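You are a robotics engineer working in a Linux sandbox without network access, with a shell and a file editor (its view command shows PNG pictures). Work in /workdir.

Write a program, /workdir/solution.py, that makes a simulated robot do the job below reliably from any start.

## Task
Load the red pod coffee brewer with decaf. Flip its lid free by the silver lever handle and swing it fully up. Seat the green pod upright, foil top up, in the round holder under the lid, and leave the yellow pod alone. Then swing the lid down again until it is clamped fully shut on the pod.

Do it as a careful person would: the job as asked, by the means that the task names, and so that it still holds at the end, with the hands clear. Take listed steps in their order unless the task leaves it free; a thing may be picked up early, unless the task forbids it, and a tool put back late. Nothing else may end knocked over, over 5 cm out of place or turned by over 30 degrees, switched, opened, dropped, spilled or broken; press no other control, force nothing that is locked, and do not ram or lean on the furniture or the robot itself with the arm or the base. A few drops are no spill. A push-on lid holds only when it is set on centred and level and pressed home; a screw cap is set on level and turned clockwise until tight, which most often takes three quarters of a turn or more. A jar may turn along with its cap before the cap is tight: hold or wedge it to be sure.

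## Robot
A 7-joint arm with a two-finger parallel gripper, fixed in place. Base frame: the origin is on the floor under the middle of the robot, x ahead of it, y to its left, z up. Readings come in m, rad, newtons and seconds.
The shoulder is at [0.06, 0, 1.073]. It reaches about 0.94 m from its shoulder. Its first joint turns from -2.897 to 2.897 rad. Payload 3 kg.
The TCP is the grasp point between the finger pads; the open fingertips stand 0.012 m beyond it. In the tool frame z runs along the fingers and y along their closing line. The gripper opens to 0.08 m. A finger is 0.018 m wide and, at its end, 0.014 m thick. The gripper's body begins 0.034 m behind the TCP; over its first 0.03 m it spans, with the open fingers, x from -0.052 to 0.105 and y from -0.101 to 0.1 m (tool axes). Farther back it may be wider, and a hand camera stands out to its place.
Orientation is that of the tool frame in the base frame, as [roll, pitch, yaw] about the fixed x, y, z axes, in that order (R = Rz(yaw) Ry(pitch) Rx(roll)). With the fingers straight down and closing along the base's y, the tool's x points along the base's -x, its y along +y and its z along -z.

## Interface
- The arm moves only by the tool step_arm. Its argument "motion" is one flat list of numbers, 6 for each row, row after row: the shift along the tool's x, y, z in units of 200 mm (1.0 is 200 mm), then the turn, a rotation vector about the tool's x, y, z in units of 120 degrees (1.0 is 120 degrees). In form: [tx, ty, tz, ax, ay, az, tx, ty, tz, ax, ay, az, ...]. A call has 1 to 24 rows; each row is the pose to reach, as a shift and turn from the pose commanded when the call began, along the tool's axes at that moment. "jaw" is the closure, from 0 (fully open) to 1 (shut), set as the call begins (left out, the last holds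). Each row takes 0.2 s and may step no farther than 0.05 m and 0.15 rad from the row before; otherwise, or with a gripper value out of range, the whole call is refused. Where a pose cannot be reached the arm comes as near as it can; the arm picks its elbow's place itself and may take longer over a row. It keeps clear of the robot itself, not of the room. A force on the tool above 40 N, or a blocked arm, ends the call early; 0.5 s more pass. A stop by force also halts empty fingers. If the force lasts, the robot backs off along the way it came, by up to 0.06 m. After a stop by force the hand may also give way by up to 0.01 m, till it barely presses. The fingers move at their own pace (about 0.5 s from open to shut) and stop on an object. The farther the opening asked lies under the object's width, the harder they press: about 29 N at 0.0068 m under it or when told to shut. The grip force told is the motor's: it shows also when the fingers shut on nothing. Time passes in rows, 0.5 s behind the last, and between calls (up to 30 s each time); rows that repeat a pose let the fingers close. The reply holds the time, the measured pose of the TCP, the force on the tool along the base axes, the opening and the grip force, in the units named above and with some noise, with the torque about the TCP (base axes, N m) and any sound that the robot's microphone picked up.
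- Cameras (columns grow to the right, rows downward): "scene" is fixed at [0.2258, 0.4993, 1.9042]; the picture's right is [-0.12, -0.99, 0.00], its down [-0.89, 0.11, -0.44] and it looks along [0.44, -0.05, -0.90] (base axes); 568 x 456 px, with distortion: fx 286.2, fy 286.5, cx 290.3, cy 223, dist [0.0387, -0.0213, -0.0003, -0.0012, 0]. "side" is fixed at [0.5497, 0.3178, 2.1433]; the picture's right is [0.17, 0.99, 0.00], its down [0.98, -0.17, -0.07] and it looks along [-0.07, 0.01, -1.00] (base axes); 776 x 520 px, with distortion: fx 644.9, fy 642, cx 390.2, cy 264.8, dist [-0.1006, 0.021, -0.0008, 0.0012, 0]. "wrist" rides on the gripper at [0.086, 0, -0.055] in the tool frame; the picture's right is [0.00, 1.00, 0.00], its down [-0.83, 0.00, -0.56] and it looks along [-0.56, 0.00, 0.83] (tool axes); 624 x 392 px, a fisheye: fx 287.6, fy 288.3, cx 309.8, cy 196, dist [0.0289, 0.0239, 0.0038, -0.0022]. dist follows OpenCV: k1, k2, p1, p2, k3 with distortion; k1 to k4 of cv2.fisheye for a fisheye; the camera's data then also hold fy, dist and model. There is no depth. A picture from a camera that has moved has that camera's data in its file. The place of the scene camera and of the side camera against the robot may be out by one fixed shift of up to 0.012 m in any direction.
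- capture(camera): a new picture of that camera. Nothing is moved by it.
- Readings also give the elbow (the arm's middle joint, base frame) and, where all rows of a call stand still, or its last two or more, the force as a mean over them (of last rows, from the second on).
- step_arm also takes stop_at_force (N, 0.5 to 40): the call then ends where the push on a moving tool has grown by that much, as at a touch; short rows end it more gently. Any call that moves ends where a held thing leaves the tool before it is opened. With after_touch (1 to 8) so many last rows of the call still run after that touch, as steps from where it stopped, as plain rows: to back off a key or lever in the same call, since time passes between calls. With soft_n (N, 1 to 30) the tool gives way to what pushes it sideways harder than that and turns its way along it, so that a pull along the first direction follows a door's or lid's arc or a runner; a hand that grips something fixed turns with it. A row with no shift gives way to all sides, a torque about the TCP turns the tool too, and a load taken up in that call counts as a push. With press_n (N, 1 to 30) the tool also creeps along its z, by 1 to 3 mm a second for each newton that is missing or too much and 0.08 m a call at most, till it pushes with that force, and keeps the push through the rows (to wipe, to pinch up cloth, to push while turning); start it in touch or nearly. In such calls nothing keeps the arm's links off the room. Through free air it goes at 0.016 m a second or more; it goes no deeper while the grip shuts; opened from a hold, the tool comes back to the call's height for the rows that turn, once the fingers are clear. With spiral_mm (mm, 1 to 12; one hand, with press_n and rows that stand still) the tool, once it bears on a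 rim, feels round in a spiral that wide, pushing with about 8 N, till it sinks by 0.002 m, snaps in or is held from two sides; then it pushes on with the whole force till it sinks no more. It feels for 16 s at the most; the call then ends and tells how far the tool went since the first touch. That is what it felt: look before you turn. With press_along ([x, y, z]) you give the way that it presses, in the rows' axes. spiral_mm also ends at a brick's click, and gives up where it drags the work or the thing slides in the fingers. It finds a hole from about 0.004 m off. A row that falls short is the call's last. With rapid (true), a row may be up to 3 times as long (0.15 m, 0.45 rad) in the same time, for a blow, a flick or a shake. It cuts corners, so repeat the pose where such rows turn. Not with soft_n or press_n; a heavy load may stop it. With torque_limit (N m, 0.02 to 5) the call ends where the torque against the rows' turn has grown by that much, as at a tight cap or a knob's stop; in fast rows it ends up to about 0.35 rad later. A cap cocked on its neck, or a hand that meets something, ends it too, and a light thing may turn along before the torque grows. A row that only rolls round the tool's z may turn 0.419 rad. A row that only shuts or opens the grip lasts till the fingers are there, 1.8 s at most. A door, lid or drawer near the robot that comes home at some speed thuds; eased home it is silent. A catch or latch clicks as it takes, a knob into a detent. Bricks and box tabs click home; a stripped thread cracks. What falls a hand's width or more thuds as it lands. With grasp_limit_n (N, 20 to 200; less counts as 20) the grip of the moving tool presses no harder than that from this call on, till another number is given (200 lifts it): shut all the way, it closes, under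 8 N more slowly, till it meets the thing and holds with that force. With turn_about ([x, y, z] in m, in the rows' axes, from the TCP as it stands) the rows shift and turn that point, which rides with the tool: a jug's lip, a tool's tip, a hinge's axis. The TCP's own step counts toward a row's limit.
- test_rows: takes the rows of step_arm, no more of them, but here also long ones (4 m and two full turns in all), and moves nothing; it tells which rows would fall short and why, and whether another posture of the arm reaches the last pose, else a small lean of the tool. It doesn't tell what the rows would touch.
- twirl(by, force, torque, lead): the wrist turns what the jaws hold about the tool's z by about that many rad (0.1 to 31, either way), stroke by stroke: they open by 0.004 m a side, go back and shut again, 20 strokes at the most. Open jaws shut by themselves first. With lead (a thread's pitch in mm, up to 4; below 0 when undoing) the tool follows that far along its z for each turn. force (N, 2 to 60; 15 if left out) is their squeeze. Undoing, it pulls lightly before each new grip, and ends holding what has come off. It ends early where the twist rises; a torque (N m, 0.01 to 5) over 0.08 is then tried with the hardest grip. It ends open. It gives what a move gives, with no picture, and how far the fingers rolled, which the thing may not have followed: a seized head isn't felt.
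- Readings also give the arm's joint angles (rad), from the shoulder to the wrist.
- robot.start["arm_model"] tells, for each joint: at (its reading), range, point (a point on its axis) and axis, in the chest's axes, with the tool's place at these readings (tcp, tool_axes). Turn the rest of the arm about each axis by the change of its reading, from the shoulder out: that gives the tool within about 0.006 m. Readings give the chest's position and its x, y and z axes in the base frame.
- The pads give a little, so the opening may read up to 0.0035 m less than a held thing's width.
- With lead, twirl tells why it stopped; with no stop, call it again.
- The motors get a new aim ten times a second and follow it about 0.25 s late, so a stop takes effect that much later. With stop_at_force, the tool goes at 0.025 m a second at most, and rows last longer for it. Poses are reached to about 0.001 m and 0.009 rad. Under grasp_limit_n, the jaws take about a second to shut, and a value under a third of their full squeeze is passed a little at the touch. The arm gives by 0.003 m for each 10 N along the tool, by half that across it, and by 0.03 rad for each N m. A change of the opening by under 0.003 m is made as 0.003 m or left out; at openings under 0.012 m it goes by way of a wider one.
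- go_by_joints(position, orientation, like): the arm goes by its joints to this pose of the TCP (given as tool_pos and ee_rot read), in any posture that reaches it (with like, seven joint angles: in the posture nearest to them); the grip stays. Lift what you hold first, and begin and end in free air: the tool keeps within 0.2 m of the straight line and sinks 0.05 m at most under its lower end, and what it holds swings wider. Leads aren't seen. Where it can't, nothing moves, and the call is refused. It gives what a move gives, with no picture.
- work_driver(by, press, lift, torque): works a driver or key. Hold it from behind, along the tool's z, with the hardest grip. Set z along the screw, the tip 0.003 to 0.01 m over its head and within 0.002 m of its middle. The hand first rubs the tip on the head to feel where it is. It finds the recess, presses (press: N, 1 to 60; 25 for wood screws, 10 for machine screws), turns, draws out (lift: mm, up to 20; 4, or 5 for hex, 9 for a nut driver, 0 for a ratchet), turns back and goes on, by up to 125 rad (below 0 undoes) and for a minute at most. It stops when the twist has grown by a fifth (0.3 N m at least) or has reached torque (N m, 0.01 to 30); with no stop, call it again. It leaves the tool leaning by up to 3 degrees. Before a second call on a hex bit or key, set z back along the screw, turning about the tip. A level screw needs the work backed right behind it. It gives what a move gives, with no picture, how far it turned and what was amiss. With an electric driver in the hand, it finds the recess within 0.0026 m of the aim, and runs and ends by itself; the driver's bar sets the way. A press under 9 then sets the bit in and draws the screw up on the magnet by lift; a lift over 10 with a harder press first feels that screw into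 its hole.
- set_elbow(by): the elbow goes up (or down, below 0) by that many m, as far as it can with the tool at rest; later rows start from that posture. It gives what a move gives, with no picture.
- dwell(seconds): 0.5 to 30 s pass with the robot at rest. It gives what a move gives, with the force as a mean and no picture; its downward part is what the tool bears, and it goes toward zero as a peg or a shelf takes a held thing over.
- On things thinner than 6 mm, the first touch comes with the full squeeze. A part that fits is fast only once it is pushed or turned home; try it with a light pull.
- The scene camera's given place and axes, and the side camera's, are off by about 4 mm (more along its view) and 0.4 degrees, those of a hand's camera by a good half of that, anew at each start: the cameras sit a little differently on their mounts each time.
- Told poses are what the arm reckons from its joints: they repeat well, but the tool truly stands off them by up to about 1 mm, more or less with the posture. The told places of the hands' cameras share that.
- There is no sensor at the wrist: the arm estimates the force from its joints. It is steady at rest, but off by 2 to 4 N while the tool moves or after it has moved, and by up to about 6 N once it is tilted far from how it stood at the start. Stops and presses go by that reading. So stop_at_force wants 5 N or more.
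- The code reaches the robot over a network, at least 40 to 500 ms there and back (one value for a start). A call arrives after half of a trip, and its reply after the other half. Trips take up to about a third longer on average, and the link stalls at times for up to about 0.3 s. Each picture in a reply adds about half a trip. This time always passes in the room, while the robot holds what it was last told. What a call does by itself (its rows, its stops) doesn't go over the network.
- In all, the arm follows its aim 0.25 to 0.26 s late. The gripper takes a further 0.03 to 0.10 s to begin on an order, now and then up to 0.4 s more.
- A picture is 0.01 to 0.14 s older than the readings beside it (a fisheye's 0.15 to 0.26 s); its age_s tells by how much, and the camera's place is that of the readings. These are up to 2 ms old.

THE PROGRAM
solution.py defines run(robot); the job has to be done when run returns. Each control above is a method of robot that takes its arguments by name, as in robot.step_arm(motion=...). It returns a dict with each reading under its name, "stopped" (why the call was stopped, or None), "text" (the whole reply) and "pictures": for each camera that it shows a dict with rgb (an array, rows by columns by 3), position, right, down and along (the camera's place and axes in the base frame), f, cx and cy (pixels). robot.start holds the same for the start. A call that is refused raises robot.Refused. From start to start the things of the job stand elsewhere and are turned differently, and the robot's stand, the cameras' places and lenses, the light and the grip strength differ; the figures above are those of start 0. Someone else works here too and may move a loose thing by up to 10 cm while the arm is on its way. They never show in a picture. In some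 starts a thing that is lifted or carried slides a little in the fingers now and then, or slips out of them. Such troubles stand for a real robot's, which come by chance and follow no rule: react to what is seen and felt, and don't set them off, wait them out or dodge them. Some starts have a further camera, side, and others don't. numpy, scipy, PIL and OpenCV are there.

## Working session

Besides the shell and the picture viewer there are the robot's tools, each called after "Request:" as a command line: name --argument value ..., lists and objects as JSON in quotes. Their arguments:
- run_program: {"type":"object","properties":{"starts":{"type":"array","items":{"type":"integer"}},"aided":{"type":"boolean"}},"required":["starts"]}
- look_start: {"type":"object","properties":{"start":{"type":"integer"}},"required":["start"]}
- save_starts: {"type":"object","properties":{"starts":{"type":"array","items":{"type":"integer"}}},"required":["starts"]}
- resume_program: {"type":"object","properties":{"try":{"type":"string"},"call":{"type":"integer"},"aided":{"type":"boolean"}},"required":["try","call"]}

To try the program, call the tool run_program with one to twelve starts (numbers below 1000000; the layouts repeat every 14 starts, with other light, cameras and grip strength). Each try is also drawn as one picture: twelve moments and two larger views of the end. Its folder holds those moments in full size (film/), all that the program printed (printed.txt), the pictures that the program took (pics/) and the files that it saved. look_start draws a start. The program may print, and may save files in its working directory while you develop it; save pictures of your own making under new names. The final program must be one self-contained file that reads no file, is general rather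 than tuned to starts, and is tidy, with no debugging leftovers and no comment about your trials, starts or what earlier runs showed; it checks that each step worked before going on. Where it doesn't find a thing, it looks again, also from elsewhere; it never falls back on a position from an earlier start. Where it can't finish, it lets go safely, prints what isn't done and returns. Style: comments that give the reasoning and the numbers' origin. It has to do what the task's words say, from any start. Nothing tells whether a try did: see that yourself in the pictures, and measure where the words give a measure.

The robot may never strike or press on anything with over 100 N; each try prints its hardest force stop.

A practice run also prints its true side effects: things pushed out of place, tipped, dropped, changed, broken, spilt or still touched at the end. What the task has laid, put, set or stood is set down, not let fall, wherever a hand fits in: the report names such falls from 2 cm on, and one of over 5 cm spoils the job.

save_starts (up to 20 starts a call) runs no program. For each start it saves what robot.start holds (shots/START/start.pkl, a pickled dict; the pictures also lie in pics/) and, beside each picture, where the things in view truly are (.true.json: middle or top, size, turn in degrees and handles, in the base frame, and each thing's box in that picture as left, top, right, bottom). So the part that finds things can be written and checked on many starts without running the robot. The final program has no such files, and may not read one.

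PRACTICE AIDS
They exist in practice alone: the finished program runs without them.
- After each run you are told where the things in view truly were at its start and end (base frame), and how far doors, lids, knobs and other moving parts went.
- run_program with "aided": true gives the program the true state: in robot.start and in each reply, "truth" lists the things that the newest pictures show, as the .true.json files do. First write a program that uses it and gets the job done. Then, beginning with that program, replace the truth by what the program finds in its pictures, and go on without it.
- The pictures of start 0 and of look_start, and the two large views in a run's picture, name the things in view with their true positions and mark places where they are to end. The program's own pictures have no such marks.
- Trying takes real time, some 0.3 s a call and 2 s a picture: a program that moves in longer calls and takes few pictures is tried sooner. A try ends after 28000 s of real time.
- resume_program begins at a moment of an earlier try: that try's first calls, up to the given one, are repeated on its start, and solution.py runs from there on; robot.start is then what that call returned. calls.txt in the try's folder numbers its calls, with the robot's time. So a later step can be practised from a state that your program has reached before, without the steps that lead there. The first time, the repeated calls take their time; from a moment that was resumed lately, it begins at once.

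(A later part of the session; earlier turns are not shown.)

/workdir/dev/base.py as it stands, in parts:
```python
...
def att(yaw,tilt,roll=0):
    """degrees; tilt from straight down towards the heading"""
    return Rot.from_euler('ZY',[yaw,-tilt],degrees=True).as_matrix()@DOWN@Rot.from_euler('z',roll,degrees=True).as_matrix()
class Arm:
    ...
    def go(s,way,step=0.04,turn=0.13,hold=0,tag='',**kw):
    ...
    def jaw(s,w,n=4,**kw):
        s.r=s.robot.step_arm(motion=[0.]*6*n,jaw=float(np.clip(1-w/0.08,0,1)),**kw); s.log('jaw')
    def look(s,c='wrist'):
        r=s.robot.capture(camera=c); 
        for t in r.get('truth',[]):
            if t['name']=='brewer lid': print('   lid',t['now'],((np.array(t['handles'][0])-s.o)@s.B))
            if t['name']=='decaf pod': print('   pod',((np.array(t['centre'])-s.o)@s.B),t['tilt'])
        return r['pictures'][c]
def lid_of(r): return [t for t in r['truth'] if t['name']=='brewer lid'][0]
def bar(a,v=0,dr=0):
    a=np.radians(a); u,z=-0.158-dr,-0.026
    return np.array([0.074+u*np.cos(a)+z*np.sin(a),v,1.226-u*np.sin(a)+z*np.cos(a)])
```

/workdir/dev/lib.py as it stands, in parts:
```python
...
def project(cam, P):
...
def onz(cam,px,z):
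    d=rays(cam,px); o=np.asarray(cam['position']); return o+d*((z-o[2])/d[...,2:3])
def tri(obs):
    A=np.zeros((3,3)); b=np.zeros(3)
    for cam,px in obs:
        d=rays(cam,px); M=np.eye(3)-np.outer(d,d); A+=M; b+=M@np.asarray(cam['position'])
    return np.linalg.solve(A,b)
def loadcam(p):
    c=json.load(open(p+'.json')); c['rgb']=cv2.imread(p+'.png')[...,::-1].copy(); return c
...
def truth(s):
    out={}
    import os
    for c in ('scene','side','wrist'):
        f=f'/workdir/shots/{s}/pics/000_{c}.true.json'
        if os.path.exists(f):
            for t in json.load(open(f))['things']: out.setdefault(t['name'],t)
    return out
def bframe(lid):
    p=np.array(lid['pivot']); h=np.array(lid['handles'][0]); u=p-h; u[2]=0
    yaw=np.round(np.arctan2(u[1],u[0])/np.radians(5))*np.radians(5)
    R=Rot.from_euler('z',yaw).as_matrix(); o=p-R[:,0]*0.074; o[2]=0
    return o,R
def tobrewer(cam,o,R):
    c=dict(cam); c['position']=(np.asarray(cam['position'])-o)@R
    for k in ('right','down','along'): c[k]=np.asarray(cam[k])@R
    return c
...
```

View /tmp/a.png

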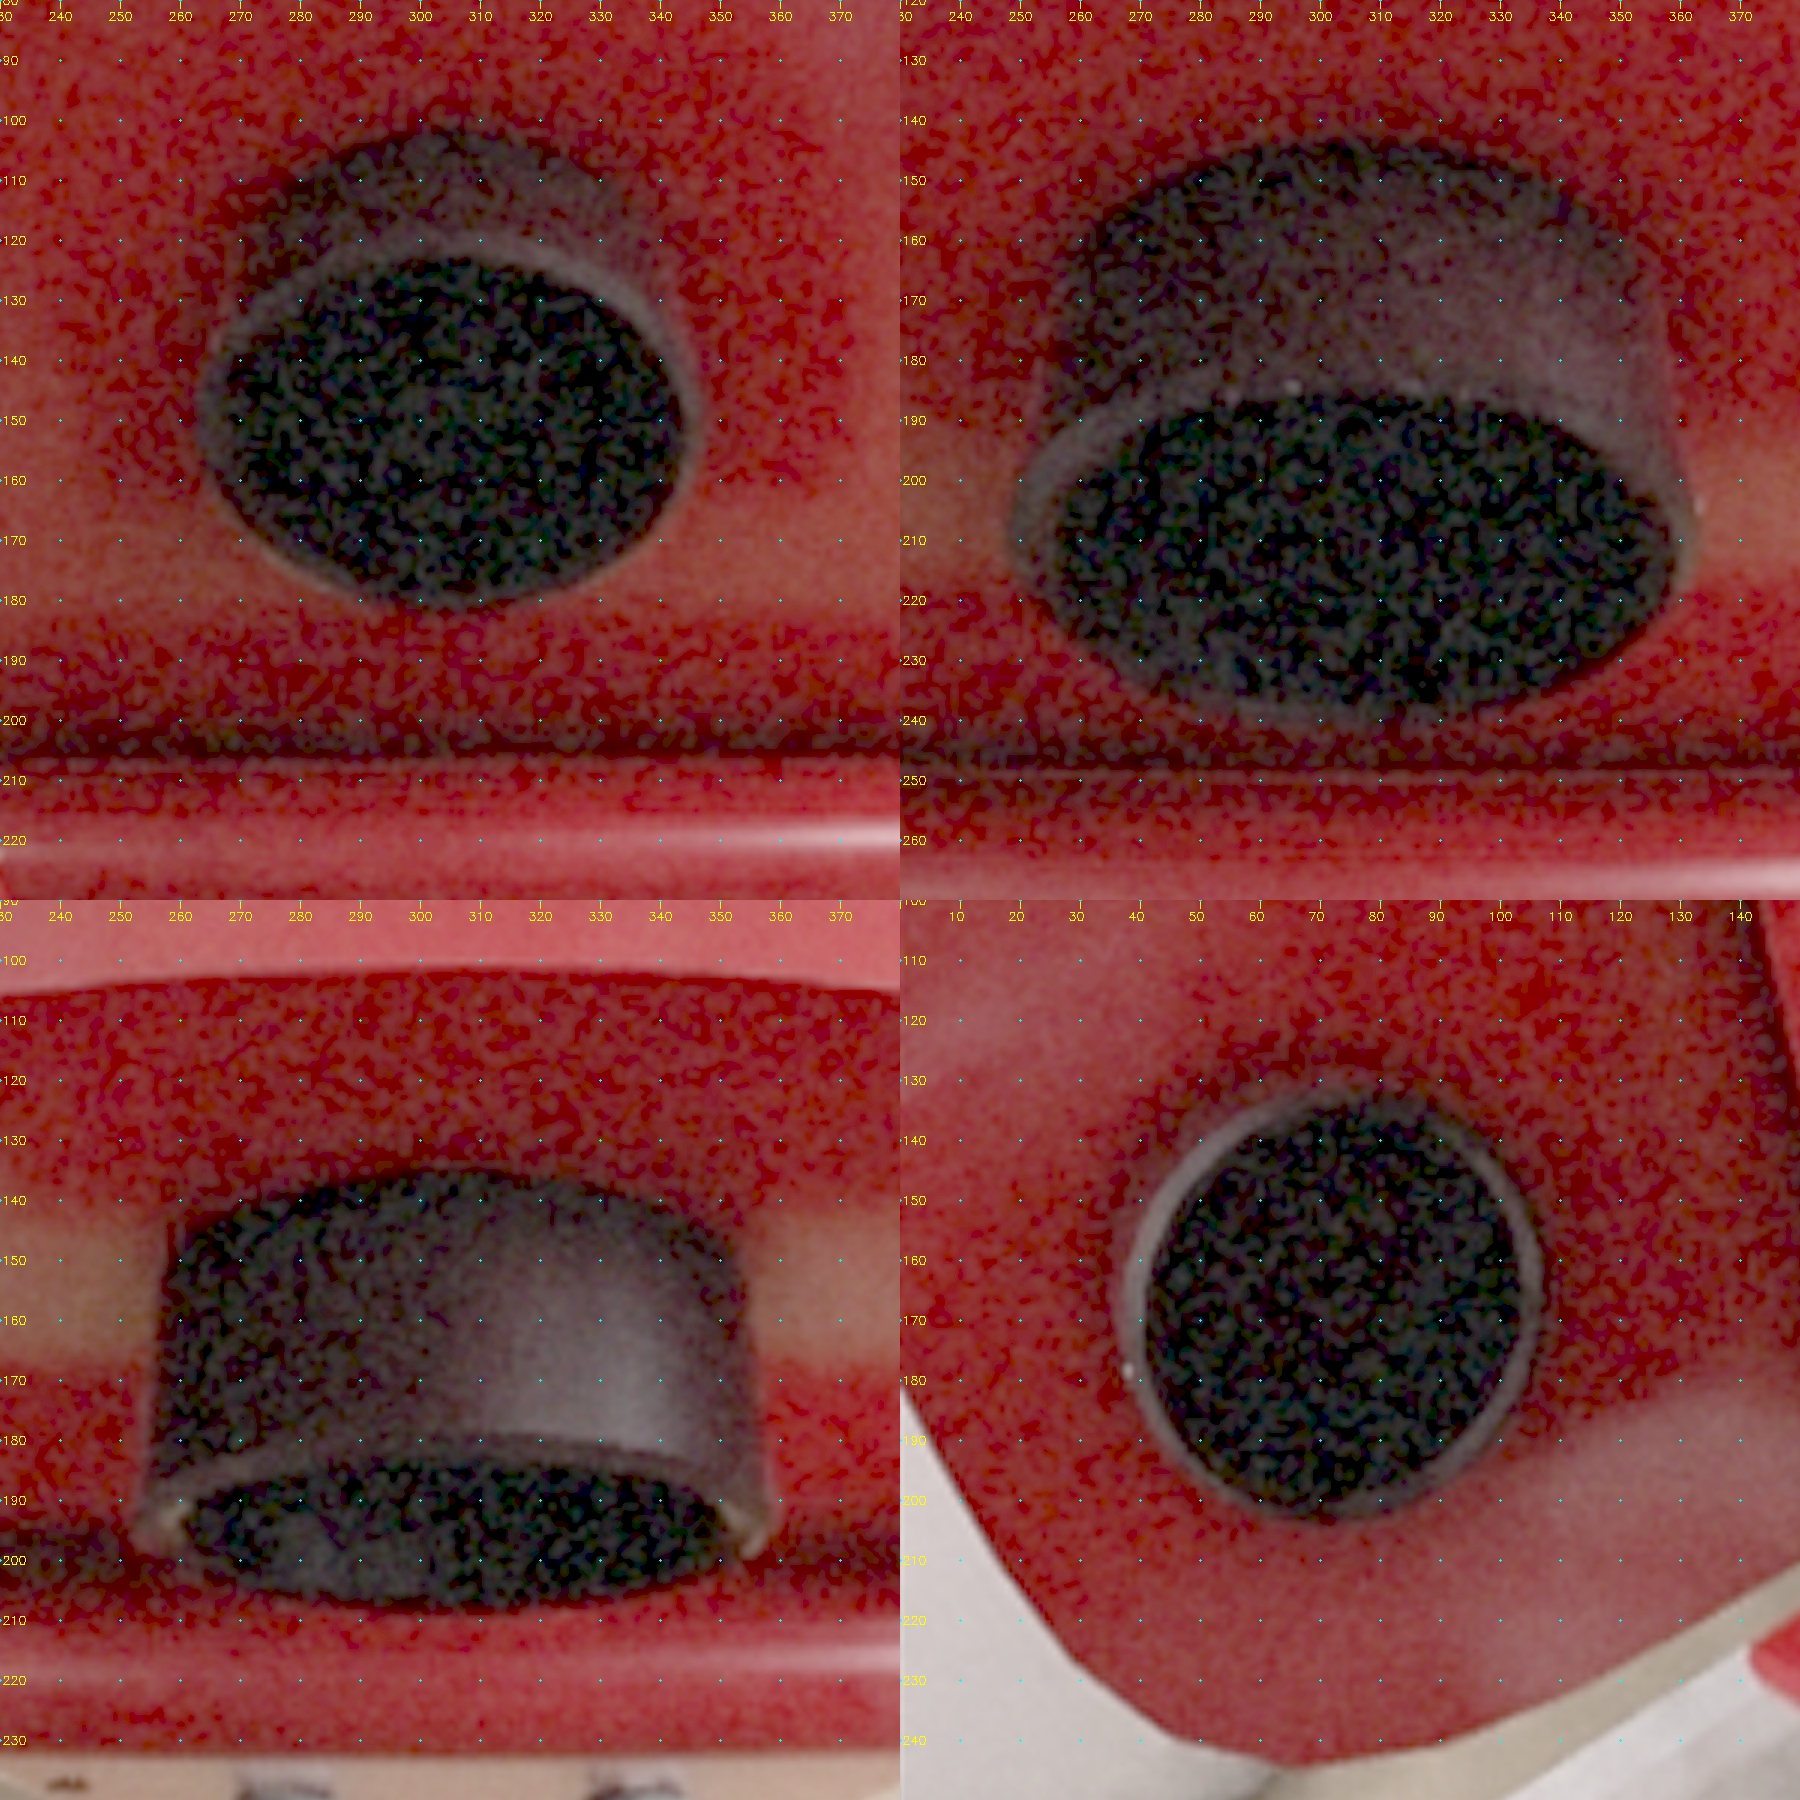

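View /tmp/b.png

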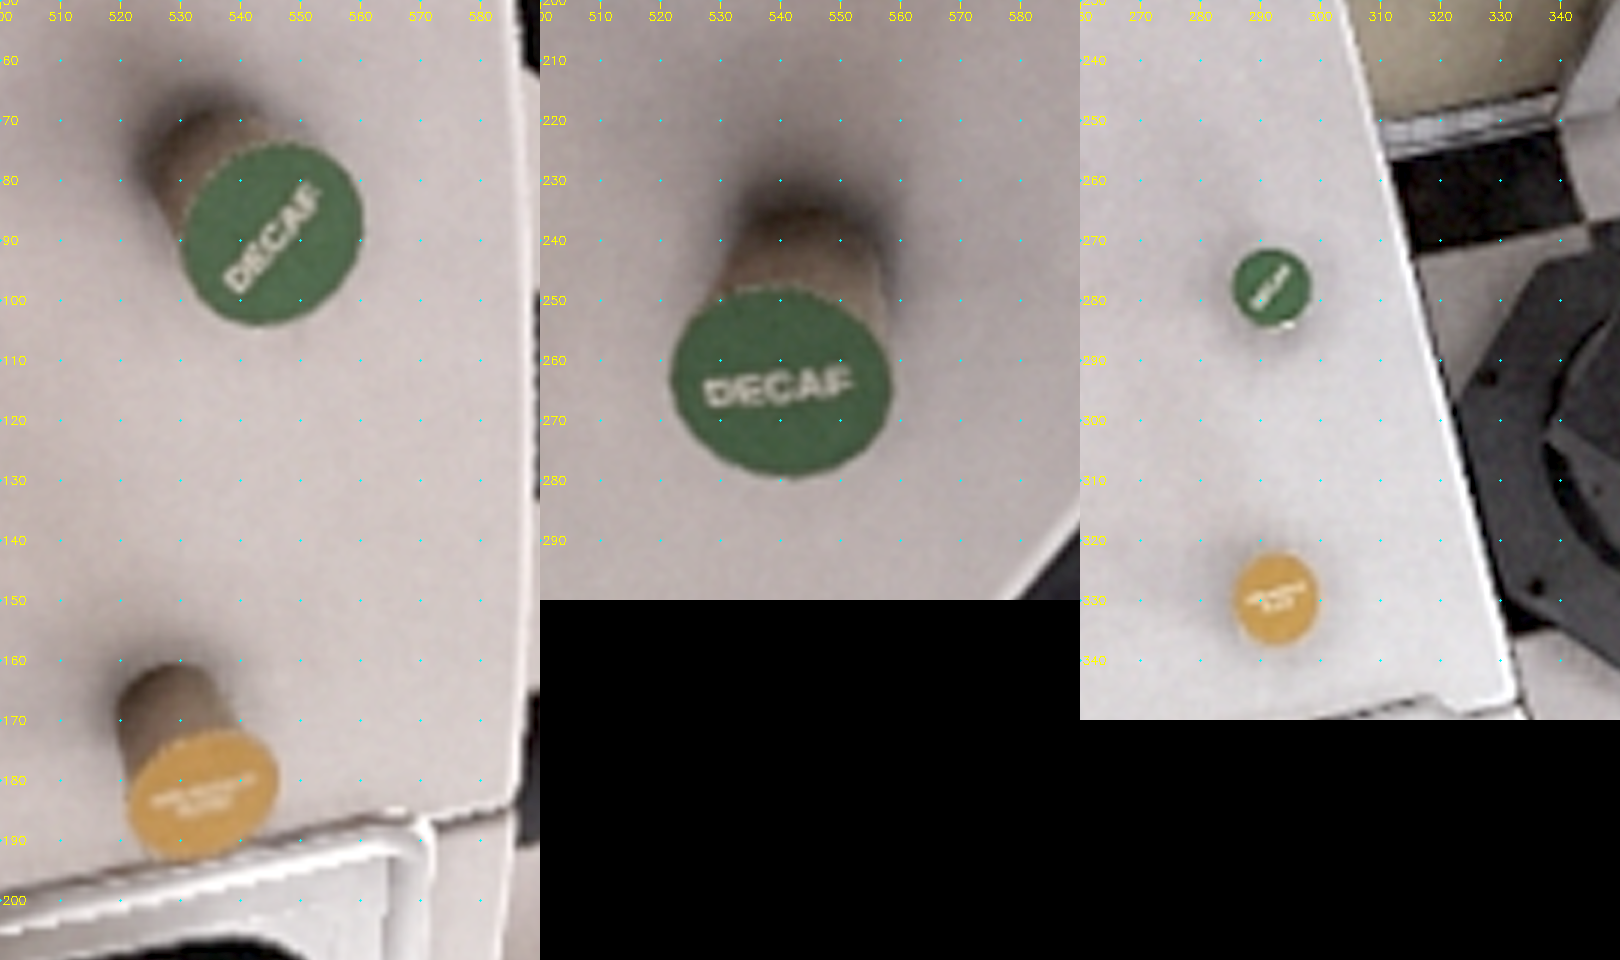

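```bash
cd /workdir; python3 -c "
import sys; sys.path.insert(0,'dev')
from lib import *
np.set_printoptions(precision=4,suppress=True)
d='runs/004_start4/pics/'
o,R=bframe(truth(4)['brewer lid'])
C={k:tobrewer(loadcam(d+f'{k:03d}_wrist'),o,R) for k in (38,45,47,49,51,54,58)}
def T(n,l):
    P=tri([(C[k],p) for k,p in l]); print(n,P,[np.round(project(C[k],P)-p,1) for k,p in l])
T('near inner',[(47,(305,123)),(49,(305,186)),(51,(305,183))])
T('far inner',[(47,(305,180)),(49,(305,238)),(51,(305,207))])
T('near base',[(47,(305,101)),(49,(305,143)),(51,(305,135))])
T('left outer',[(47,(263,150)),(49,(248,208)),(51,(253,195))])
T('right outer',[(47,(347,150)),(49,(363,208)),(51,(359,195))])
T('left inner',[(47,(267,150)),(49,(255,210)),(51,(260,195))])
T('right inner',[(47,(344,150)),(49,(358,210)),(51,(352,195))])
T('deck front',[(47,(305,64)),(49,(305,93)),(51,(305,101.5))])
for z in (1.179,):
  for k,px in [(38,(41,170)),(38,(103,165)),(38,(76,133)),(38,(70,201)),(38,(37,170)),(38,(107,165))]: print(px,onz(C[k],px,z))
c=tobrewer(loadcam('runs/003_start4/pics/014_wrist'),o,R)
for px in [(521.5,263),(558.5,264),(540,247.5),(541,279.5)]: print(px,onz(c,px,0.941))
for px in [(532,243),(556,243),(544,234)]: print(px,onz(c,px,0.9))
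print(onz(C[58],(533,182),0.941))
"

```

```text
near inner [-0.0271 -0.0022  1.2016] [array([-0. ,  0.3]), array([-0.2, -0.8]), array([0.3, 0.4])]
far inner [ 0.0284 -0.0029  1.1997] [array([ 0. , -0.3]), array([-0.6,  0.7]), array([ 0.5, -0.4])]
near base [-0.0295 -0.0024  1.1765] [array([0.1, 0.2]), array([-0.1, -0.4]), array([0. , 0.2])]
left outer [-0.004  -0.0325  1.2002] [array([ 0.5, -0.8]), array([-0.6,  2.2]), array([-0.1, -1.1])]
right outer [-0.0039  0.028   1.2   ] [array([ 0.2, -1. ]), array([-0.1,  2.6]), array([-0.1, -1.2])]
left inner [-0.0036 -0.029   1.2004] [array([ 1.4, -0.3]), array([-1.,  1.]), array([-0.9, -0.5])]
right inner [-0.0035  0.0251  1.2003] [array([-0.9, -0.5]), array([-0.7,  1.4]), array([ 1.7, -0.6])]
deck front [-0.0583 -0.0021  1.1755] [array([ 0.1, -0. ]), array([0.2, 0.1]), array([-0.3, -0.1])]
(41, 170) [-0.0276  0.0044  1.179 ]
(103, 165) [ 0.0259 -0.0165  1.179 ]
(76, 133) [0.0121 0.0212 1.179 ]
(70, 201) [-0.0159 -0.0333  1.179 ]
(37, 170) [-0.0306  0.0059  1.179 ]
(107, 165) [ 0.0295 -0.0182  1.179 ]
(521.5, 263) [-0.2447  0.1425  0.941 ]
(558.5, 264) [-0.2839  0.1196  0.941 ]
(540, 247.5) [-0.2543  0.1111  0.941 ]
(541, 279.5) [-0.277   0.1508  0.941 ]
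(532, 243) [-0.2492  0.1358  0.9   ]
(556, 243) [-0.2768  0.1199  0.9   ]
(544, 234) [-0.2572  0.1159  0.9   ]
[-0.2303  0.2888  0.941 ]
```

```bash
cd /workdir; cat > dev/e3.py <<'EOF'
def thing(r,n):
    l=[t for t in r.get('truth',[]) if t['name']==n]; return l[0] if l else None
def run(robot):
    a=Arm(robot,bframe(lid_of(robot.start)))
    a.go([((-0.3,0.08,1.38),None),((-0.2,0.05,1.38),att(0,0,0))]); a.look()
    a.go([((-0.06,0.0,1.36),att(0,10,0))],hold=2); a.look()
    a.go([((-0.08,0.0,1.33),att(0,10,-60))],hold=2); a.look()
    a.go([((-0.08,0.0,1.33),att(0,10,90))],hold=2); a.look()
    A=att(0,45,90)
    a.go([(bar(0)-0.05*A[:,2],A)],jaw=1-0.024/0.08,hold=2); a.look()
    a.go([(bar(0)-0.002*A[:,2],A)],step=0.01,stop_at_force=8)
    a.jaw(0,n=6,grasp_limit_n=20)
    T=lambda al:att(0,45+10*al/95,90)
    a.go([(bar(al)-0.002*T(al)[:,2],T(al)) for al in list(range(3,94,4))+[95]],hold=2,tag='open'); a.look()
    A=T(95)
    a.jaw(0.024)
    a.go([(bar(95)-0.06*A[:,2],A),((-0.12,0.0,1.40),att(0,20,90))],step=0.025)
    a.go([((-0.08,0.0,1.36),att(0,15,0))],jaw=0,hold=2); a.look()
    a.go([((-0.25,0.12,1.25),att(0,0,0))],hold=2)
    TAU=25
    for attempt in range(3):
        r=robot.capture(camera='wrist'); robot.capture(camera='scene')
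        pod=thing(r,'decaf pod'); P=(np.array(pod['centre'])-a.o)@a.B; print('pod',P,pod)
        if pod['tilt']>10: break
        A=att(0,TAU,0); G=P+[0,0,0.0205-0.003]
        a.go([(G+[-0.1,0,0.16],A),(G+[-0.03,0,0.07],A)],hold=2)
        r=robot.capture(camera='wrist'); pod=thing(r,'decaf pod'); P=(np.array(pod['centre'])-a.o)@a.B; print('pod',P); G=P+[0,0,0.0205-0.003]
        a.go([(G+[0,0,0.03],A),(G,A)],step=0.015,hold=2); a.look()
        a.jaw(0,n=7,grasp_limit_n=20); a.look()
        a.go([(G+[0,0,0.04],A)],step=0.015); a.look()
        ok=a.go([((min(G[0],-0.2),G[1],1.05),A),((-0.2,0.05,1.28),A)],step=0.03); a.look()
        if a.r['gripper_width']>0.03: ok=a.go([((0,0,1.27),A)],step=0.03,hold=2); a.look()
        if a.r['gripper_width']>0.03: break
        a.jaw(0.08); a.go([((-0.25,0.12,1.25),att(0,0,0))],hold=2)
    else: return
    if pod['tilt']>10: return
    a.go([((0,0,1.228),A)],step=0.01,hold=2); a.look()
    a.go([((0,0,1.210),A)],step=0.002,stop_at_force=5); a.look()
    a.jaw(0.062); a.look()
    a.go([((-0.01,0,1.26),A)],step=0.01); a.look()
    a.go([((-0.04,0,1.33),att(0,15,0))],hold=2); a.look()
    A=T(95)
    a.go([((-0.12,0.0,1.40),att(0,20,90)),(bar(95)-0.05*A[:,2],A)],jaw=1-0.024/0.08); a.look()
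    a.go([(bar(95)-0.002*A[:,2],A)],step=0.01,stop_at_force=8)
    a.jaw(0,n=6,grasp_limit_n=20)
    a.go([(bar(al)-0.002*T(al)[:,2],T(al)) for al in list(range(92,11,-4))],hold=2,tag='close'); a.look()
    for al in (8,6,4,2,1,0,-1):
        a.go([(bar(al)-0.002*T(al)[:,2],T(al))],step=0.003,hold=2,tag='al%d'%al)
    a.look()
    a.jaw(0.024); A=T(0)
    a.go([(bar(0)-0.06*A[:,2],A),((-0.2,0.05,1.35),att(0,10,90))],step=0.025); a.look()
EOF
cat dev/base.py dev/e3.py > solution.py
```

```text
(no output)
```

Request:
run_program --starts '[0,1,2,7]' --aided true

```text
start 0: the program ran to its end; ended at 96 s after 62 calls; force stops 0; side effects: none; picture: runs/005_start0/film.png
truly, at the start (base frame, m): brewer lid middle [0.625, 0.378, 1.213], turned to -0.0 degrees (shut 0.0, open 95.0); decaf pod middle [0.473, 0.422, 0.92], turned -50.0 degrees; brewer pod holder top [0.63, 0.383, 1.179], turned -45.0 degrees; back window middle [0.638, 0.005, 1.315], slid to 0.0 (shut 0.0, open 0.36); back window lock middle [0.631, -0.001, 1.573], turned to 0.0 degrees (shut 0.0, open 100.0)
truly, at the end (base frame, m): brewer lid middle [0.625, 0.378, 1.213], turned to -0.0 degrees (shut 0.0, open 95.0); decaf pod middle [0.63, 0.381, 1.201], turned -50.0 degrees; brewer pod holder top [0.63, 0.382, 1.179], turned -45.0 degrees; back window middle [0.638, 0.005, 1.315], slid to 0.0 (shut 0.0, open 0.36); small cup button middle [0.702, 0.497, 1.214], slid to -0.0 (shut 0.0, open 0.004); large cup button middle [0.745, 0.455, 1.214], slid to -0.0 (shut 0.0, open 0.004); back window lock middle [0.631, -0.001, 1.573], turned to 0.0 degrees (shut 0.0, open 100.0); pod coffee brewer middle [0.696, 0.448, 1.055], turned -45.0 degrees
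truly, parts that move: brewer lid turns from 0 (shut) to 95 (open) degrees: -0 at the start, -0 to 95 on the way, -0 at the end; back window slides from 0 (shut) to 360 (open) mm: 0 at the start, 0 to 0 on the way, 0 at the end; back window lock turns from 0 (shut) to 100 (open) degrees: 0 at the start, 0 to 0 on the way, 0 at the end; small cup button slides from 0 (shut) to 4 (open) mm: -0 at the start, -0 to -0 on the way, -0 at the end; large cup button slides from 0 (shut) to 4 (open) mm: -0 at the start, -0 to -0 on the way, -0 at the end
w t=75.4 p [0.0608 0.0011 1.3857] z [ 0.82  0.   -0.58] F [-2.3  1.3 -1.1] w 0.0115 17.6 q [0.31 0.2  0.32 1.42 0.18 0.6  1.28] elb [-0.54  0.09  1.37] | None | ['mean force: [-1.99, -0.4, -0.95]'] []
close t=80.7 p [-0.0871  0.0002  1.2344] z [ 0.73 -0.   -0.69] F [ 0.8  2.5 -0.5] w 0.0115 17.5 q [ 0.29 -0.24  0.26  2.2   0.56  0.42  0.93] elb [-0.66  0.15  1.4 ] | None | ['mean force: [-1.76, 2.89, -0.25]'] []
   lid 12.0 [-0.0858  0.      1.233 ]
   pod [-0.001  -0.0014  1.201 ] 0
al8 t=82.7 p [-0.0874  0.0001  1.2242] z [ 0.72 -0.   -0.7 ] F [0.4 0.6 0.4] w 0.0115 17.6 q [ 0.29 -0.23  0.26  2.21  0.55  0.41  0.94] elb [-0.66  0.15  1.4 ] | None | ['mean force: [-0.13, 0.77, 0.75]'] []
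al6 t=84.4 p [-0.0871  0.0001  1.2175] z [ 0.72 -0.   -0.7 ] F [0.4 1.1 0.1] w 0.0115 17.5 q [ 0.3  -0.22  0.26  2.22  0.56  0.4   0.92] elb [-0.66  0.15  1.4 ] | None | ['mean force: [-0.53, 1.2, 0.55]'] []
al4 t=85.8 p [-0.0867  0.0002  1.2129] z [ 0.71 -0.   -0.7 ] F [3.6 0.9 1.8] w 0.0115 17.5 q [ 0.29 -0.22  0.26  2.22  0.55  0.4   0.93] elb [-0.65  0.15  1.4 ] | None | ['mean force: [1.95, 3.16, 1.75]'] []
al2 t=87.4 p [-0.0862  0.0001  1.2071] z [ 0.71  0.   -0.7 ] F [3.3 2.1 0.4] w 0.0115 17.7 q [ 0.3  -0.21  0.26  2.23  0.56  0.39  0.92] elb [-0.65  0.15  1.4 ] | None | ['mean force: [0.42, 3.88, 0.55]'] []
al1 t=88.6 p [-0.0857  0.0002  1.2043] z [ 0.71  0.   -0.7 ] F [ 2.1  2.  -0.5] w 0.0115 17.6 q [ 0.3  -0.2   0.26  2.23  0.57  0.38  0.91] elb [-0.65  0.14  1.4 ] | None | ['mean force: [-0.83, 3.19, -0.43]'] []
al0 t=89.8 p [-0.0855  0.0001  1.2015] z [ 0.7   0.   -0.71] F [1.8 3.3 0.3] w 0.0115 17.7 q [ 0.3  -0.2   0.26  2.23  0.56  0.39  0.92] elb [-0.65  0.14  1.4 ] | None | ['mean force: [-1.1, 3.65, 0.36]', 'heard: click'] []
al-1 t=91.1 p [-0.0855  0.0001  1.2015] z [ 0.71 -0.   -0.71] F [1.6 3.7 4.8] w 0.0115 17.4 q [ 0.3  -0.2   0.27  2.23  0.56  0.38  0.92] elb [-0.65  0.14  1.4 ] | None | ['mean force: [-1.37, 3.67, 4.97]'] []
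   lid -0.0 [-0.0837 -0.0007  1.2   ]
   pod [-0.001  -0.0014  1.201 ] 0
jaw t=93.4 p [-0.0855  0.0001  1.2015] z [ 0.71 -0.   -0.71] F [ 0.6  0.4 -0.5] w 0.0235 0.1 q [ 0.3  -0.2   0.27  2.23  0.56  0.38  0.92] elb [-0.65  0.14  1.4 ] | None | ['mean force: [0.05, 0.75, -0.4]'] []
 t=95.8 p [-0.1997  0.049   1.3471] z [ 0.17 -0.01 -0.98] F [ 0.5  0.2 -0.9] w 0.0235 0.1 q [ 0.16 -0.31  0.35  1.71  0.15  1.55  1.3 ] elb [-0.67  0.17  1.4 ] | None | [] []
   lid -0.0 [-0.0837 -0.0007  1.2   ]
   pod [-0.001  -0.0014  1.201 ] 0

start 1: the program ran to its end; ended at 123 s after 76 calls; force stops 1, the hardest at 58 N; side effects: none; picture: runs/005_start1/film.png
truly, at the start (base frame, m): brewer lid middle [0.696, 0.378, 1.213], turned to -0.0 degrees (shut 0.0, open 95.0); decaf pod middle [0.383, 0.288, 0.92], turned 47.0 degrees
truly, at the end (base frame, m): brewer lid middle [0.696, 0.378, 1.213], turned to -0.0 degrees (shut 0.0, open 95.0); decaf pod middle [0.698, 0.386, 1.201], turned 18.0 degrees; back window middle [0.709, 0.005, 1.315], slid to 0.0 (shut 0.0, open 0.36); small cup button middle [0.773, 0.497, 1.214], slid to -0.0 (shut 0.0, open 0.004); large cup button middle [0.815, 0.455, 1.214], slid to -0.0 (shut 0.0, open 0.004); back window lock middle [0.702, -0.001, 1.573], turned to 0.0 degrees (shut 0.0, open 100.0); pod coffee brewer middle [0.766, 0.448, 1.055], turned -45.0 degrees
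truly, parts that move: brewer lid turns from 0 (shut) to 95 (open) degrees: -0 at the start, -0 to 95 on the way, -0 at the end; back window slides from 0 (shut) to 360 (open) mm: 0 at the start, 0 to 0 on the way, 0 at the end; small cup button slides from 0 (shut) to 4 (open) mm: -0 at the start, -0 to -0 on the way, -0 at the end; large cup button slides from 0 (shut) to 4 (open) mm: -0 at the start, -0 to -0 on the way, -0 at the end; back window lock turns from 0 (shut) to 100 (open) degrees: 0 at the start, 0 to 0 on the way, 0 at the end; corner drawer slides from 0 (shut) to 368 (open) mm: 0 at the start, 0 to 0 on the way, 0 at the end
2.54, 2.41, 2.04]', 'stops so far: 1, the hardest at 58 N'] []
   lid 12.2 [-0.0858  0.      1.234 ]
   pod [0.0005 0.0042 1.201 ] 0
al8 t=109.0 p [-0.0871  0.0003  1.2239] z [ 0.71 -0.   -0.7 ] F [0.9 3.9 0.9] w 0.0115 22.1 q [ 0.6  -0.03 -0.09  2.    0.48  0.44  0.93] elb [-0.65  0.16  1.39] | None | ['mean force: [-2.11, 3.44, 1.04]', 'stops so far: 1, the hardest at 58 N'] []
al6 t=110.5 p [-0.0869  0.0001  1.2184] z [ 0.71 -0.   -0.7 ] F [3.  4.  1.6] w 0.0115 22.5 q [ 0.6  -0.03 -0.09  2.01  0.49  0.43  0.92] elb [-0.65  0.16  1.39] | None | ['mean force: [-0.63, 5.03, 1.64]', 'stops so far: 1, the hardest at 58 N'] []
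al4 t=112.2 p [-0.0864  0.0001  1.2124] z [ 0.71  0.   -0.7 ] F [4.1 4.1 2.1] w 0.0115 21.9 q [ 0.6  -0.02 -0.09  2.02  0.5   0.43  0.9 ] elb [-0.65  0.16  1.39] | None | ['mean force: [-0.36, 5.18, 2.06]', 'stops so far: 1, the hardest at 58 N'] []
al2 t=113.7 p [-0.0862  0.0001  1.2064] z [ 0.71  0.   -0.7 ] F [4.7 2.1 2.1] w 0.0115 21.7 q [ 0.6  -0.02 -0.09  2.02  0.52  0.41  0.89] elb [-0.65  0.16  1.39] | None | ['mean force: [1.74, 4.92, 2.04]', 'stops so far: 1, the hardest at 58 N'] []
al1 t=115.0 p [-0.0858  0.0001  1.2038] z [ 0.71 -0.   -0.71] F [4.6 3.7 2.2] w 0.0115 22.3 q [ 0.6  -0.01 -0.09  2.03  0.5   0.41  0.91] elb [-0.65  0.16  1.39] | None | ['mean force: [0.78, 5.83, 2.18]', 'stops so far: 1, the hardest at 58 N'] []
al0 t=116.3 p [-0.0857  0.0001  1.2015] z [ 0.71  0.   -0.7 ] F [3.7 4.9 1.7] w 0.0115 22.1 q [ 0.6  -0.01 -0.09  2.03  0.52  0.41  0.88] elb [-0.65  0.16  1.39] | None | ['mean force: [-0.46, 6.22, 1.94]', 'heard: click', 'stops so far: 1, the hardest at 58 N'] []
al-1 t=117.6 p [-0.0857  0.0001  1.2013] z [ 0.71  0.   -0.71] F [4.2 4.6 5.9] w 0.0115 22.0 q [ 0.6  -0.01 -0.09  2.02  0.52  0.41  0.89] elb [-0.65  0.16  1.39] | None | ['mean force: [-0.38, 6.1, 5.93]', 'stops so far: 1, the hardest at 58 N'] []
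   lid -0.0 [-0.0844  0.      1.2   ]
   pod [0.0005 0.0042 1.201 ] 0
jaw t=120.3 p [-0.0857  0.0001  1.2013] z [ 0.71  0.   -0.71] F [0.2 1.5 1.2] w 0.0235 0.1 q [ 0.6  -0.01 -0.09  2.02  0.51  0.41  0.89] elb [-0.65  0.16  1.39] | None | ['mean force: [-0.93, 1.38, 1.25]', 'stops so far: 1, the hardest at 58 N'] []
 t=123.0 p [-0.1994  0.0487  1.3497] z [ 0.17 -0.   -0.99] F [-0.4  0.9 -1.2] w 0.0235 0.1 q [ 0.52 -0.08  0.    1.49  0.04  1.57  1.32] elb [-0.67  0.17  1.4 ] | None | ['stops so far: 1, the hardest at 58 N'] []
   lid -0.0 [-0.0844  0.      1.2   ]
   pod [0.0005 0.0042 1.201 ] 0

start 2: the program ran to its end; ended at 115 s after 76 calls; force stops 0; side effects: none; picture: runs/005_start2/film.png
truly, at the start (base frame, m): brewer lid middle [0.275, 0.609, 1.213], turned to -0.0 degrees (shut 0.0, open 95.0); decaf pod middle [0.059, 0.567, 0.92], turned -147.0 degrees; brewer pod holder top [0.275, 0.616, 1.179], turned 0.0 degrees; back window lock middle [0.547, 0.346, 1.573], turned to 0.0 degrees (shut 0.0, open 100.0); back window middle [0.548, 0.355, 1.315], slid to 0.0 (shut 0.0, open 0.36)
truly, at the end (base frame, m): brewer lid middle [0.275, 0.609, 1.213], turned to -0.0 degrees (shut 0.0, open 95.0); decaf pod middle [0.273, 0.617, 1.201], turned -137.0 degrees; brewer pod holder top [0.275, 0.616, 1.179], turned 0.0 degrees; back window middle [0.548, 0.355, 1.315], slid to 0.0 (shut 0.0, open 0.36); small cup button middle [0.245, 0.748, 1.214], slid to -0.0 (shut 0.0, open 0.004); large cup button middle [0.305, 0.748, 1.214], slid to -0.0 (shut 0.0, open 0.004); back window lock middle [0.547, 0.346, 1.573], turned to 0.0 degrees (shut 0.0, open 100.0); pod coffee brewer middle [0.275, 0.709, 1.055], turned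 0.0 degrees
truly, parts that move: brewer lid turns from 0 (shut) to 95 (open) degrees: -0 at the start, -0 to 95 on the way, -0 at the end; back window lock turns from 0 (shut) to 100 (open) degrees: 0 at the start, 0 to 0 on the way, 0 at the end; back window slides from 0 (shut) to 360 (open) mm: 0 at the start, 0 to 0 on the way, 0 at the end; small cup button slides from 0 (shut) to 4 (open) mm: -0 at the start, -0 to -0 on the way, -0 at the end; large cup button slides from 0 (shut) to 4 (open) mm: -0 at the start, -0 to -0 on the way, -0 at the end
 t=93.9 p [ 0.0604 -0.0009  1.3862] z [ 0.82 -0.   -0.57] F [-2.9 -0.9 -0.6] w 0.0117 20.9 q [0.95 0.08 0.29 1.55 0.44 0.63 1.  ] elb [-0.52  0.17  1.38] | None | ['mean force: [1.09, -1.46, 1.38]'] []
close t=99.1 p [-0.0875 -0.0003  1.2362] z [ 0.73 -0.   -0.69] F [-0.4 -3.3  2.1] w 0.0115 21.0 q [ 1.   -0.31  0.15  2.24  0.71  0.54  0.66] elb [-0.63  0.24  1.4 ] | None | ['mean force: [3.46, -0.33, 2.21]'] []
   lid 12.4 [-0.086 -0.     1.235]
   pod [0.001 0.002 1.201] 0
al8 t=101.2 p [-0.0875 -0.0005  1.2239] z [ 0.72 -0.   -0.7 ] F [-0.2 -3.7  0.7] w 0.0115 20.8 q [ 1.   -0.3   0.15  2.26  0.71  0.53  0.65] elb [-0.62  0.23  1.4 ] | None | ['mean force: [3.83, -0.18, 0.8]'] []
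al6 t=102.6 p [-0.0872 -0.0003  1.2183] z [ 0.71 -0.   -0.7 ] F [-1.5 -5.   1.3] w 0.0115 20.8 q [ 1.   -0.3   0.15  2.26  0.71  0.52  0.65] elb [-0.62  0.23  1.4 ] | None | ['mean force: [5.04, -1.52, 1.31]'] []
al4 t=104.0 p [-0.0869 -0.0002  1.2128] z [ 0.71  0.   -0.7 ] F [-2.1 -5.1  2.3] w 0.0115 21.2 q [ 1.   -0.29  0.15  2.27  0.72  0.52  0.64] elb [-0.62  0.23  1.4 ] | None | ['mean force: [5.05, -2.13, 2.47]'] []
al2 t=105.4 p [-0.0861 -0.0003  1.2065] z [ 0.71  0.   -0.7 ] F [-0.7 -5.5  1.4] w 0.0115 20.5 q [ 1.   -0.29  0.15  2.28  0.74  0.5   0.63] elb [-0.62  0.23  1.4 ] | None | ['mean force: [5.43, -0.68, 1.45]'] []
al1 t=106.6 p [-0.0858 -0.0002  1.2036] z [ 0.71 -0.   -0.71] F [ 0.2 -8.8  0.8] w 0.0115 21.2 q [ 1.   -0.28  0.16  2.28  0.72  0.5   0.64] elb [-0.62  0.23  1.4 ] | None | ['mean force: [8.47, 0.3, 0.93]'] []
al0 t=107.8 p [-0.0855 -0.0002  1.2019] z [ 0.71 -0.   -0.71] F [-0.5 -7.3  1.2] w 0.0115 21.0 q [ 1.   -0.28  0.16  2.29  0.73  0.49  0.63] elb [-0.62  0.23  1.4 ] | None | ['mean force: [7.34, -0.54, 1.23]', 'heard: click'] []
al-1 t=109.2 p [-0.0854 -0.0002  1.2016] z [ 0.7   0.   -0.71] F [-1.9 -6.   6.5] w 0.0115 21.0 q [ 1.   -0.28  0.16  2.28  0.72  0.5   0.63] elb [-0.62  0.23  1.4 ] | None | ['mean force: [6.04, -1.98, 6.47]'] []
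   lid -0.0 [-0.084 -0.     1.2  ]
   pod [0.001 0.002 1.201] 0
jaw t=112.1 p [-0.0854  0.0001  1.2006] z [ 0.7   0.01 -0.71] F [-0.3 -1.2  1. ] w 0.0236 0.0 q [ 1.   -0.28  0.15  2.28  0.73  0.51  0.62] elb [-0.62  0.23  1.4 ] | None | ['mean force: [2.0, -0.93, 0.15]'] []
 t=114.5 p [-0.1993  0.0513  1.3478] z [ 0.17 -0.01 -0.98] F [ 1.7 -1.5  0.6] w 0.0236 0.0 q [ 0.8  -0.4   0.26  1.79  0.18  1.57  1.08] elb [-0.64  0.26  1.39] | None | [] []
   lid -0.0 [-0.084 -0.     1.2  ]
   pod [0.001 0.002 1.201] 0

start 7: the program ran to its end; ended at 101 s after 62 calls; force stops 0; side effects: none; picture: runs/005_start7/film.png
truly, at the start (base frame, m): brewer lid middle [0.696, 0.166, 1.213], turned to -0.0 degrees (shut 0.0, open 95.0); decaf pod middle [0.462, 0.127, 0.92], turned 136.0 degrees; brewer pod holder top [0.701, 0.17, 1.179], turned -45.0 degrees
truly, at the end (base frame, m): brewer lid middle [0.696, 0.166, 1.213], turned to -0.0 degrees (shut 0.0, open 95.0); decaf pod middle [0.7, 0.171, 1.201], turned 136.0 degrees; brewer pod holder top [0.701, 0.17, 1.179], turned -45.0 degrees; back window middle [0.709, -0.207, 1.315], slid to 0.0 (shut 0.0, open 0.36); small cup button middle [0.773, 0.285, 1.214], slid to -0.0 (shut 0.0, open 0.004); large cup button middle [0.815, 0.243, 1.214], slid to -0.0 (shut 0.0, open 0.004); pod coffee brewer middle [0.766, 0.236, 1.055], turned -45.0 degrees
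truly, parts that move: brewer lid turns from 0 (shut) to 95 (open) degrees: -0 at the start, -0 to 95 on the way, -0 at the end; back window slides from 0 (shut) to 360 (open) mm: 0 at the start, 0 to 0 on the way, 0 at the end; small cup button slides from 0 (shut) to 4 (open) mm: -0 at the start, -0 to -0 on the way, -0 at the end; large cup button slides from 0 (shut) to 4 (open) mm: -0 at the start, -0 to -0 on the way, -0 at the end; corner drawer slides from 0 (shut) to 368 (open) mm: 0 at the start, 0 to 0 on the way, 0 at the end
] z [ 0.82 -0.   -0.57] F [-4.   0.4 -0.2] w 0.0116 17.5 q [ 0.67  0.14 -0.49  1.44  0.74  0.83  0.7 ] elb [-0.46  0.28  1.38] | None | ['mean force: [-2.98, -2.38, -0.38]'] []
close t=84.3 p [-0.0872  0.      1.2361] z [ 0.72  0.   -0.69] F [-2.5  4.7  0.7] w 0.0116 17.2 q [ 0.72 -0.27 -0.55  2.14  0.56  0.63  0.56] elb [-0.59  0.29  1.4 ] | None | ['mean force: [-5.39, 1.53, 0.76]'] []
   lid 12.7 [-0.0858  0.      1.235 ]
   pod [-0.0002  0.0007  1.201 ] 0
al8 t=86.7 p [-0.0876  0.0001  1.2237] z [ 0.72  0.   -0.69] F [-1.2  3.9  0.5] w 0.0116 17.2 q [ 0.72 -0.26 -0.56  2.17  0.58  0.61  0.53] elb [-0.59  0.29  1.4 ] | None | ['mean force: [-3.62, 1.88, 0.58]'] []
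al6 t=88.2 p [-0.0871 -0.0004  1.2178] z [ 0.72  0.   -0.7 ] F [-1.3  5.2  0.7] w 0.0116 17.3 q [ 0.72 -0.26 -0.56  2.17  0.58  0.61  0.53] elb [-0.59  0.29  1.4 ] | None | ['mean force: [-4.49, 2.81, 0.74]'] []
al4 t=89.6 p [-0.0871 -0.0003  1.2126] z [ 0.71  0.   -0.7 ] F [-2.4  4.2  0.7] w 0.0116 17.6 q [ 0.72 -0.25 -0.56  2.18  0.58  0.6   0.52] elb [-0.59  0.29  1.4 ] | None | ['mean force: [-4.93, 1.22, 0.74]'] []
al2 t=91.1 p [-0.0863 -0.0002  1.2072] z [ 0.71 -0.   -0.7 ] F [-3.3 -0.4  0.4] w 0.0116 17.3 q [ 0.72 -0.25 -0.56  2.18  0.6   0.59  0.51] elb [-0.59  0.29  1.4 ] | None | ['mean force: [-2.02, -1.98, 0.43]'] []
al1 t=92.6 p [-0.086  -0.0002  1.2048] z [ 0.71 -0.   -0.71] F [-4.6  0.4  0.5] w 0.0116 17.5 q [ 0.72 -0.24 -0.56  2.18  0.59  0.59  0.52] elb [-0.58  0.29  1.4 ] | None | ['mean force: [-3.51, -2.95, 0.57]'] []
al0 t=94.0 p [-0.0854 -0.0001  1.2011] z [ 0.71 -0.   -0.71] F [-4.4  0.6  0.6] w 0.0116 17.5 q [ 0.72 -0.24 -0.56  2.19  0.6   0.58  0.51] elb [-0.58  0.29  1.4 ] | None | ['mean force: [-3.47, -2.71, 0.53]', 'heard: click'] []
al-1 t=95.3 p [-0.0852 -0.0001  1.2006] z [ 0.71 -0.   -0.71] F [-4.7  0.6  5.6] w 0.0116 18.0 q [ 0.72 -0.24 -0.56  2.19  0.61  0.58  0.5 ] elb [-0.58  0.29  1.4 ] | None | ['mean force: [-3.68, -2.91, 5.52]'] []
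   lid -0.0 [-0.0844  0.      1.2   ]
   pod [-0.0002  0.0007  1.201 ] 0
jaw t=97.7 p [-0.0852 -0.0001  1.2006] z [ 0.71 -0.   -0.71] F [-2.4  1.4  0.9] w 0.0238 0.0 q [ 0.72 -0.24 -0.56  2.19  0.61  0.58  0.51] elb [-0.58  0.29  1.4 ] | None | ['mean force: [-2.54, -0.81, 0.97]'] []
 t=100.3 p [-0.1987  0.0503  1.3484] z [ 0.16 -0.   -0.99] F [0.1 1.1 0.1] w 0.0238 0.1 q [ 0.48 -0.31 -0.3   1.7   0.    1.59  0.98] elb [-0.6   0.31  1.4 ] | None | [] []
   lid -0.0 [-0.0844  0.      1.2   ]
   pod [-0.0002  0.0007  1.201 ] 0
```

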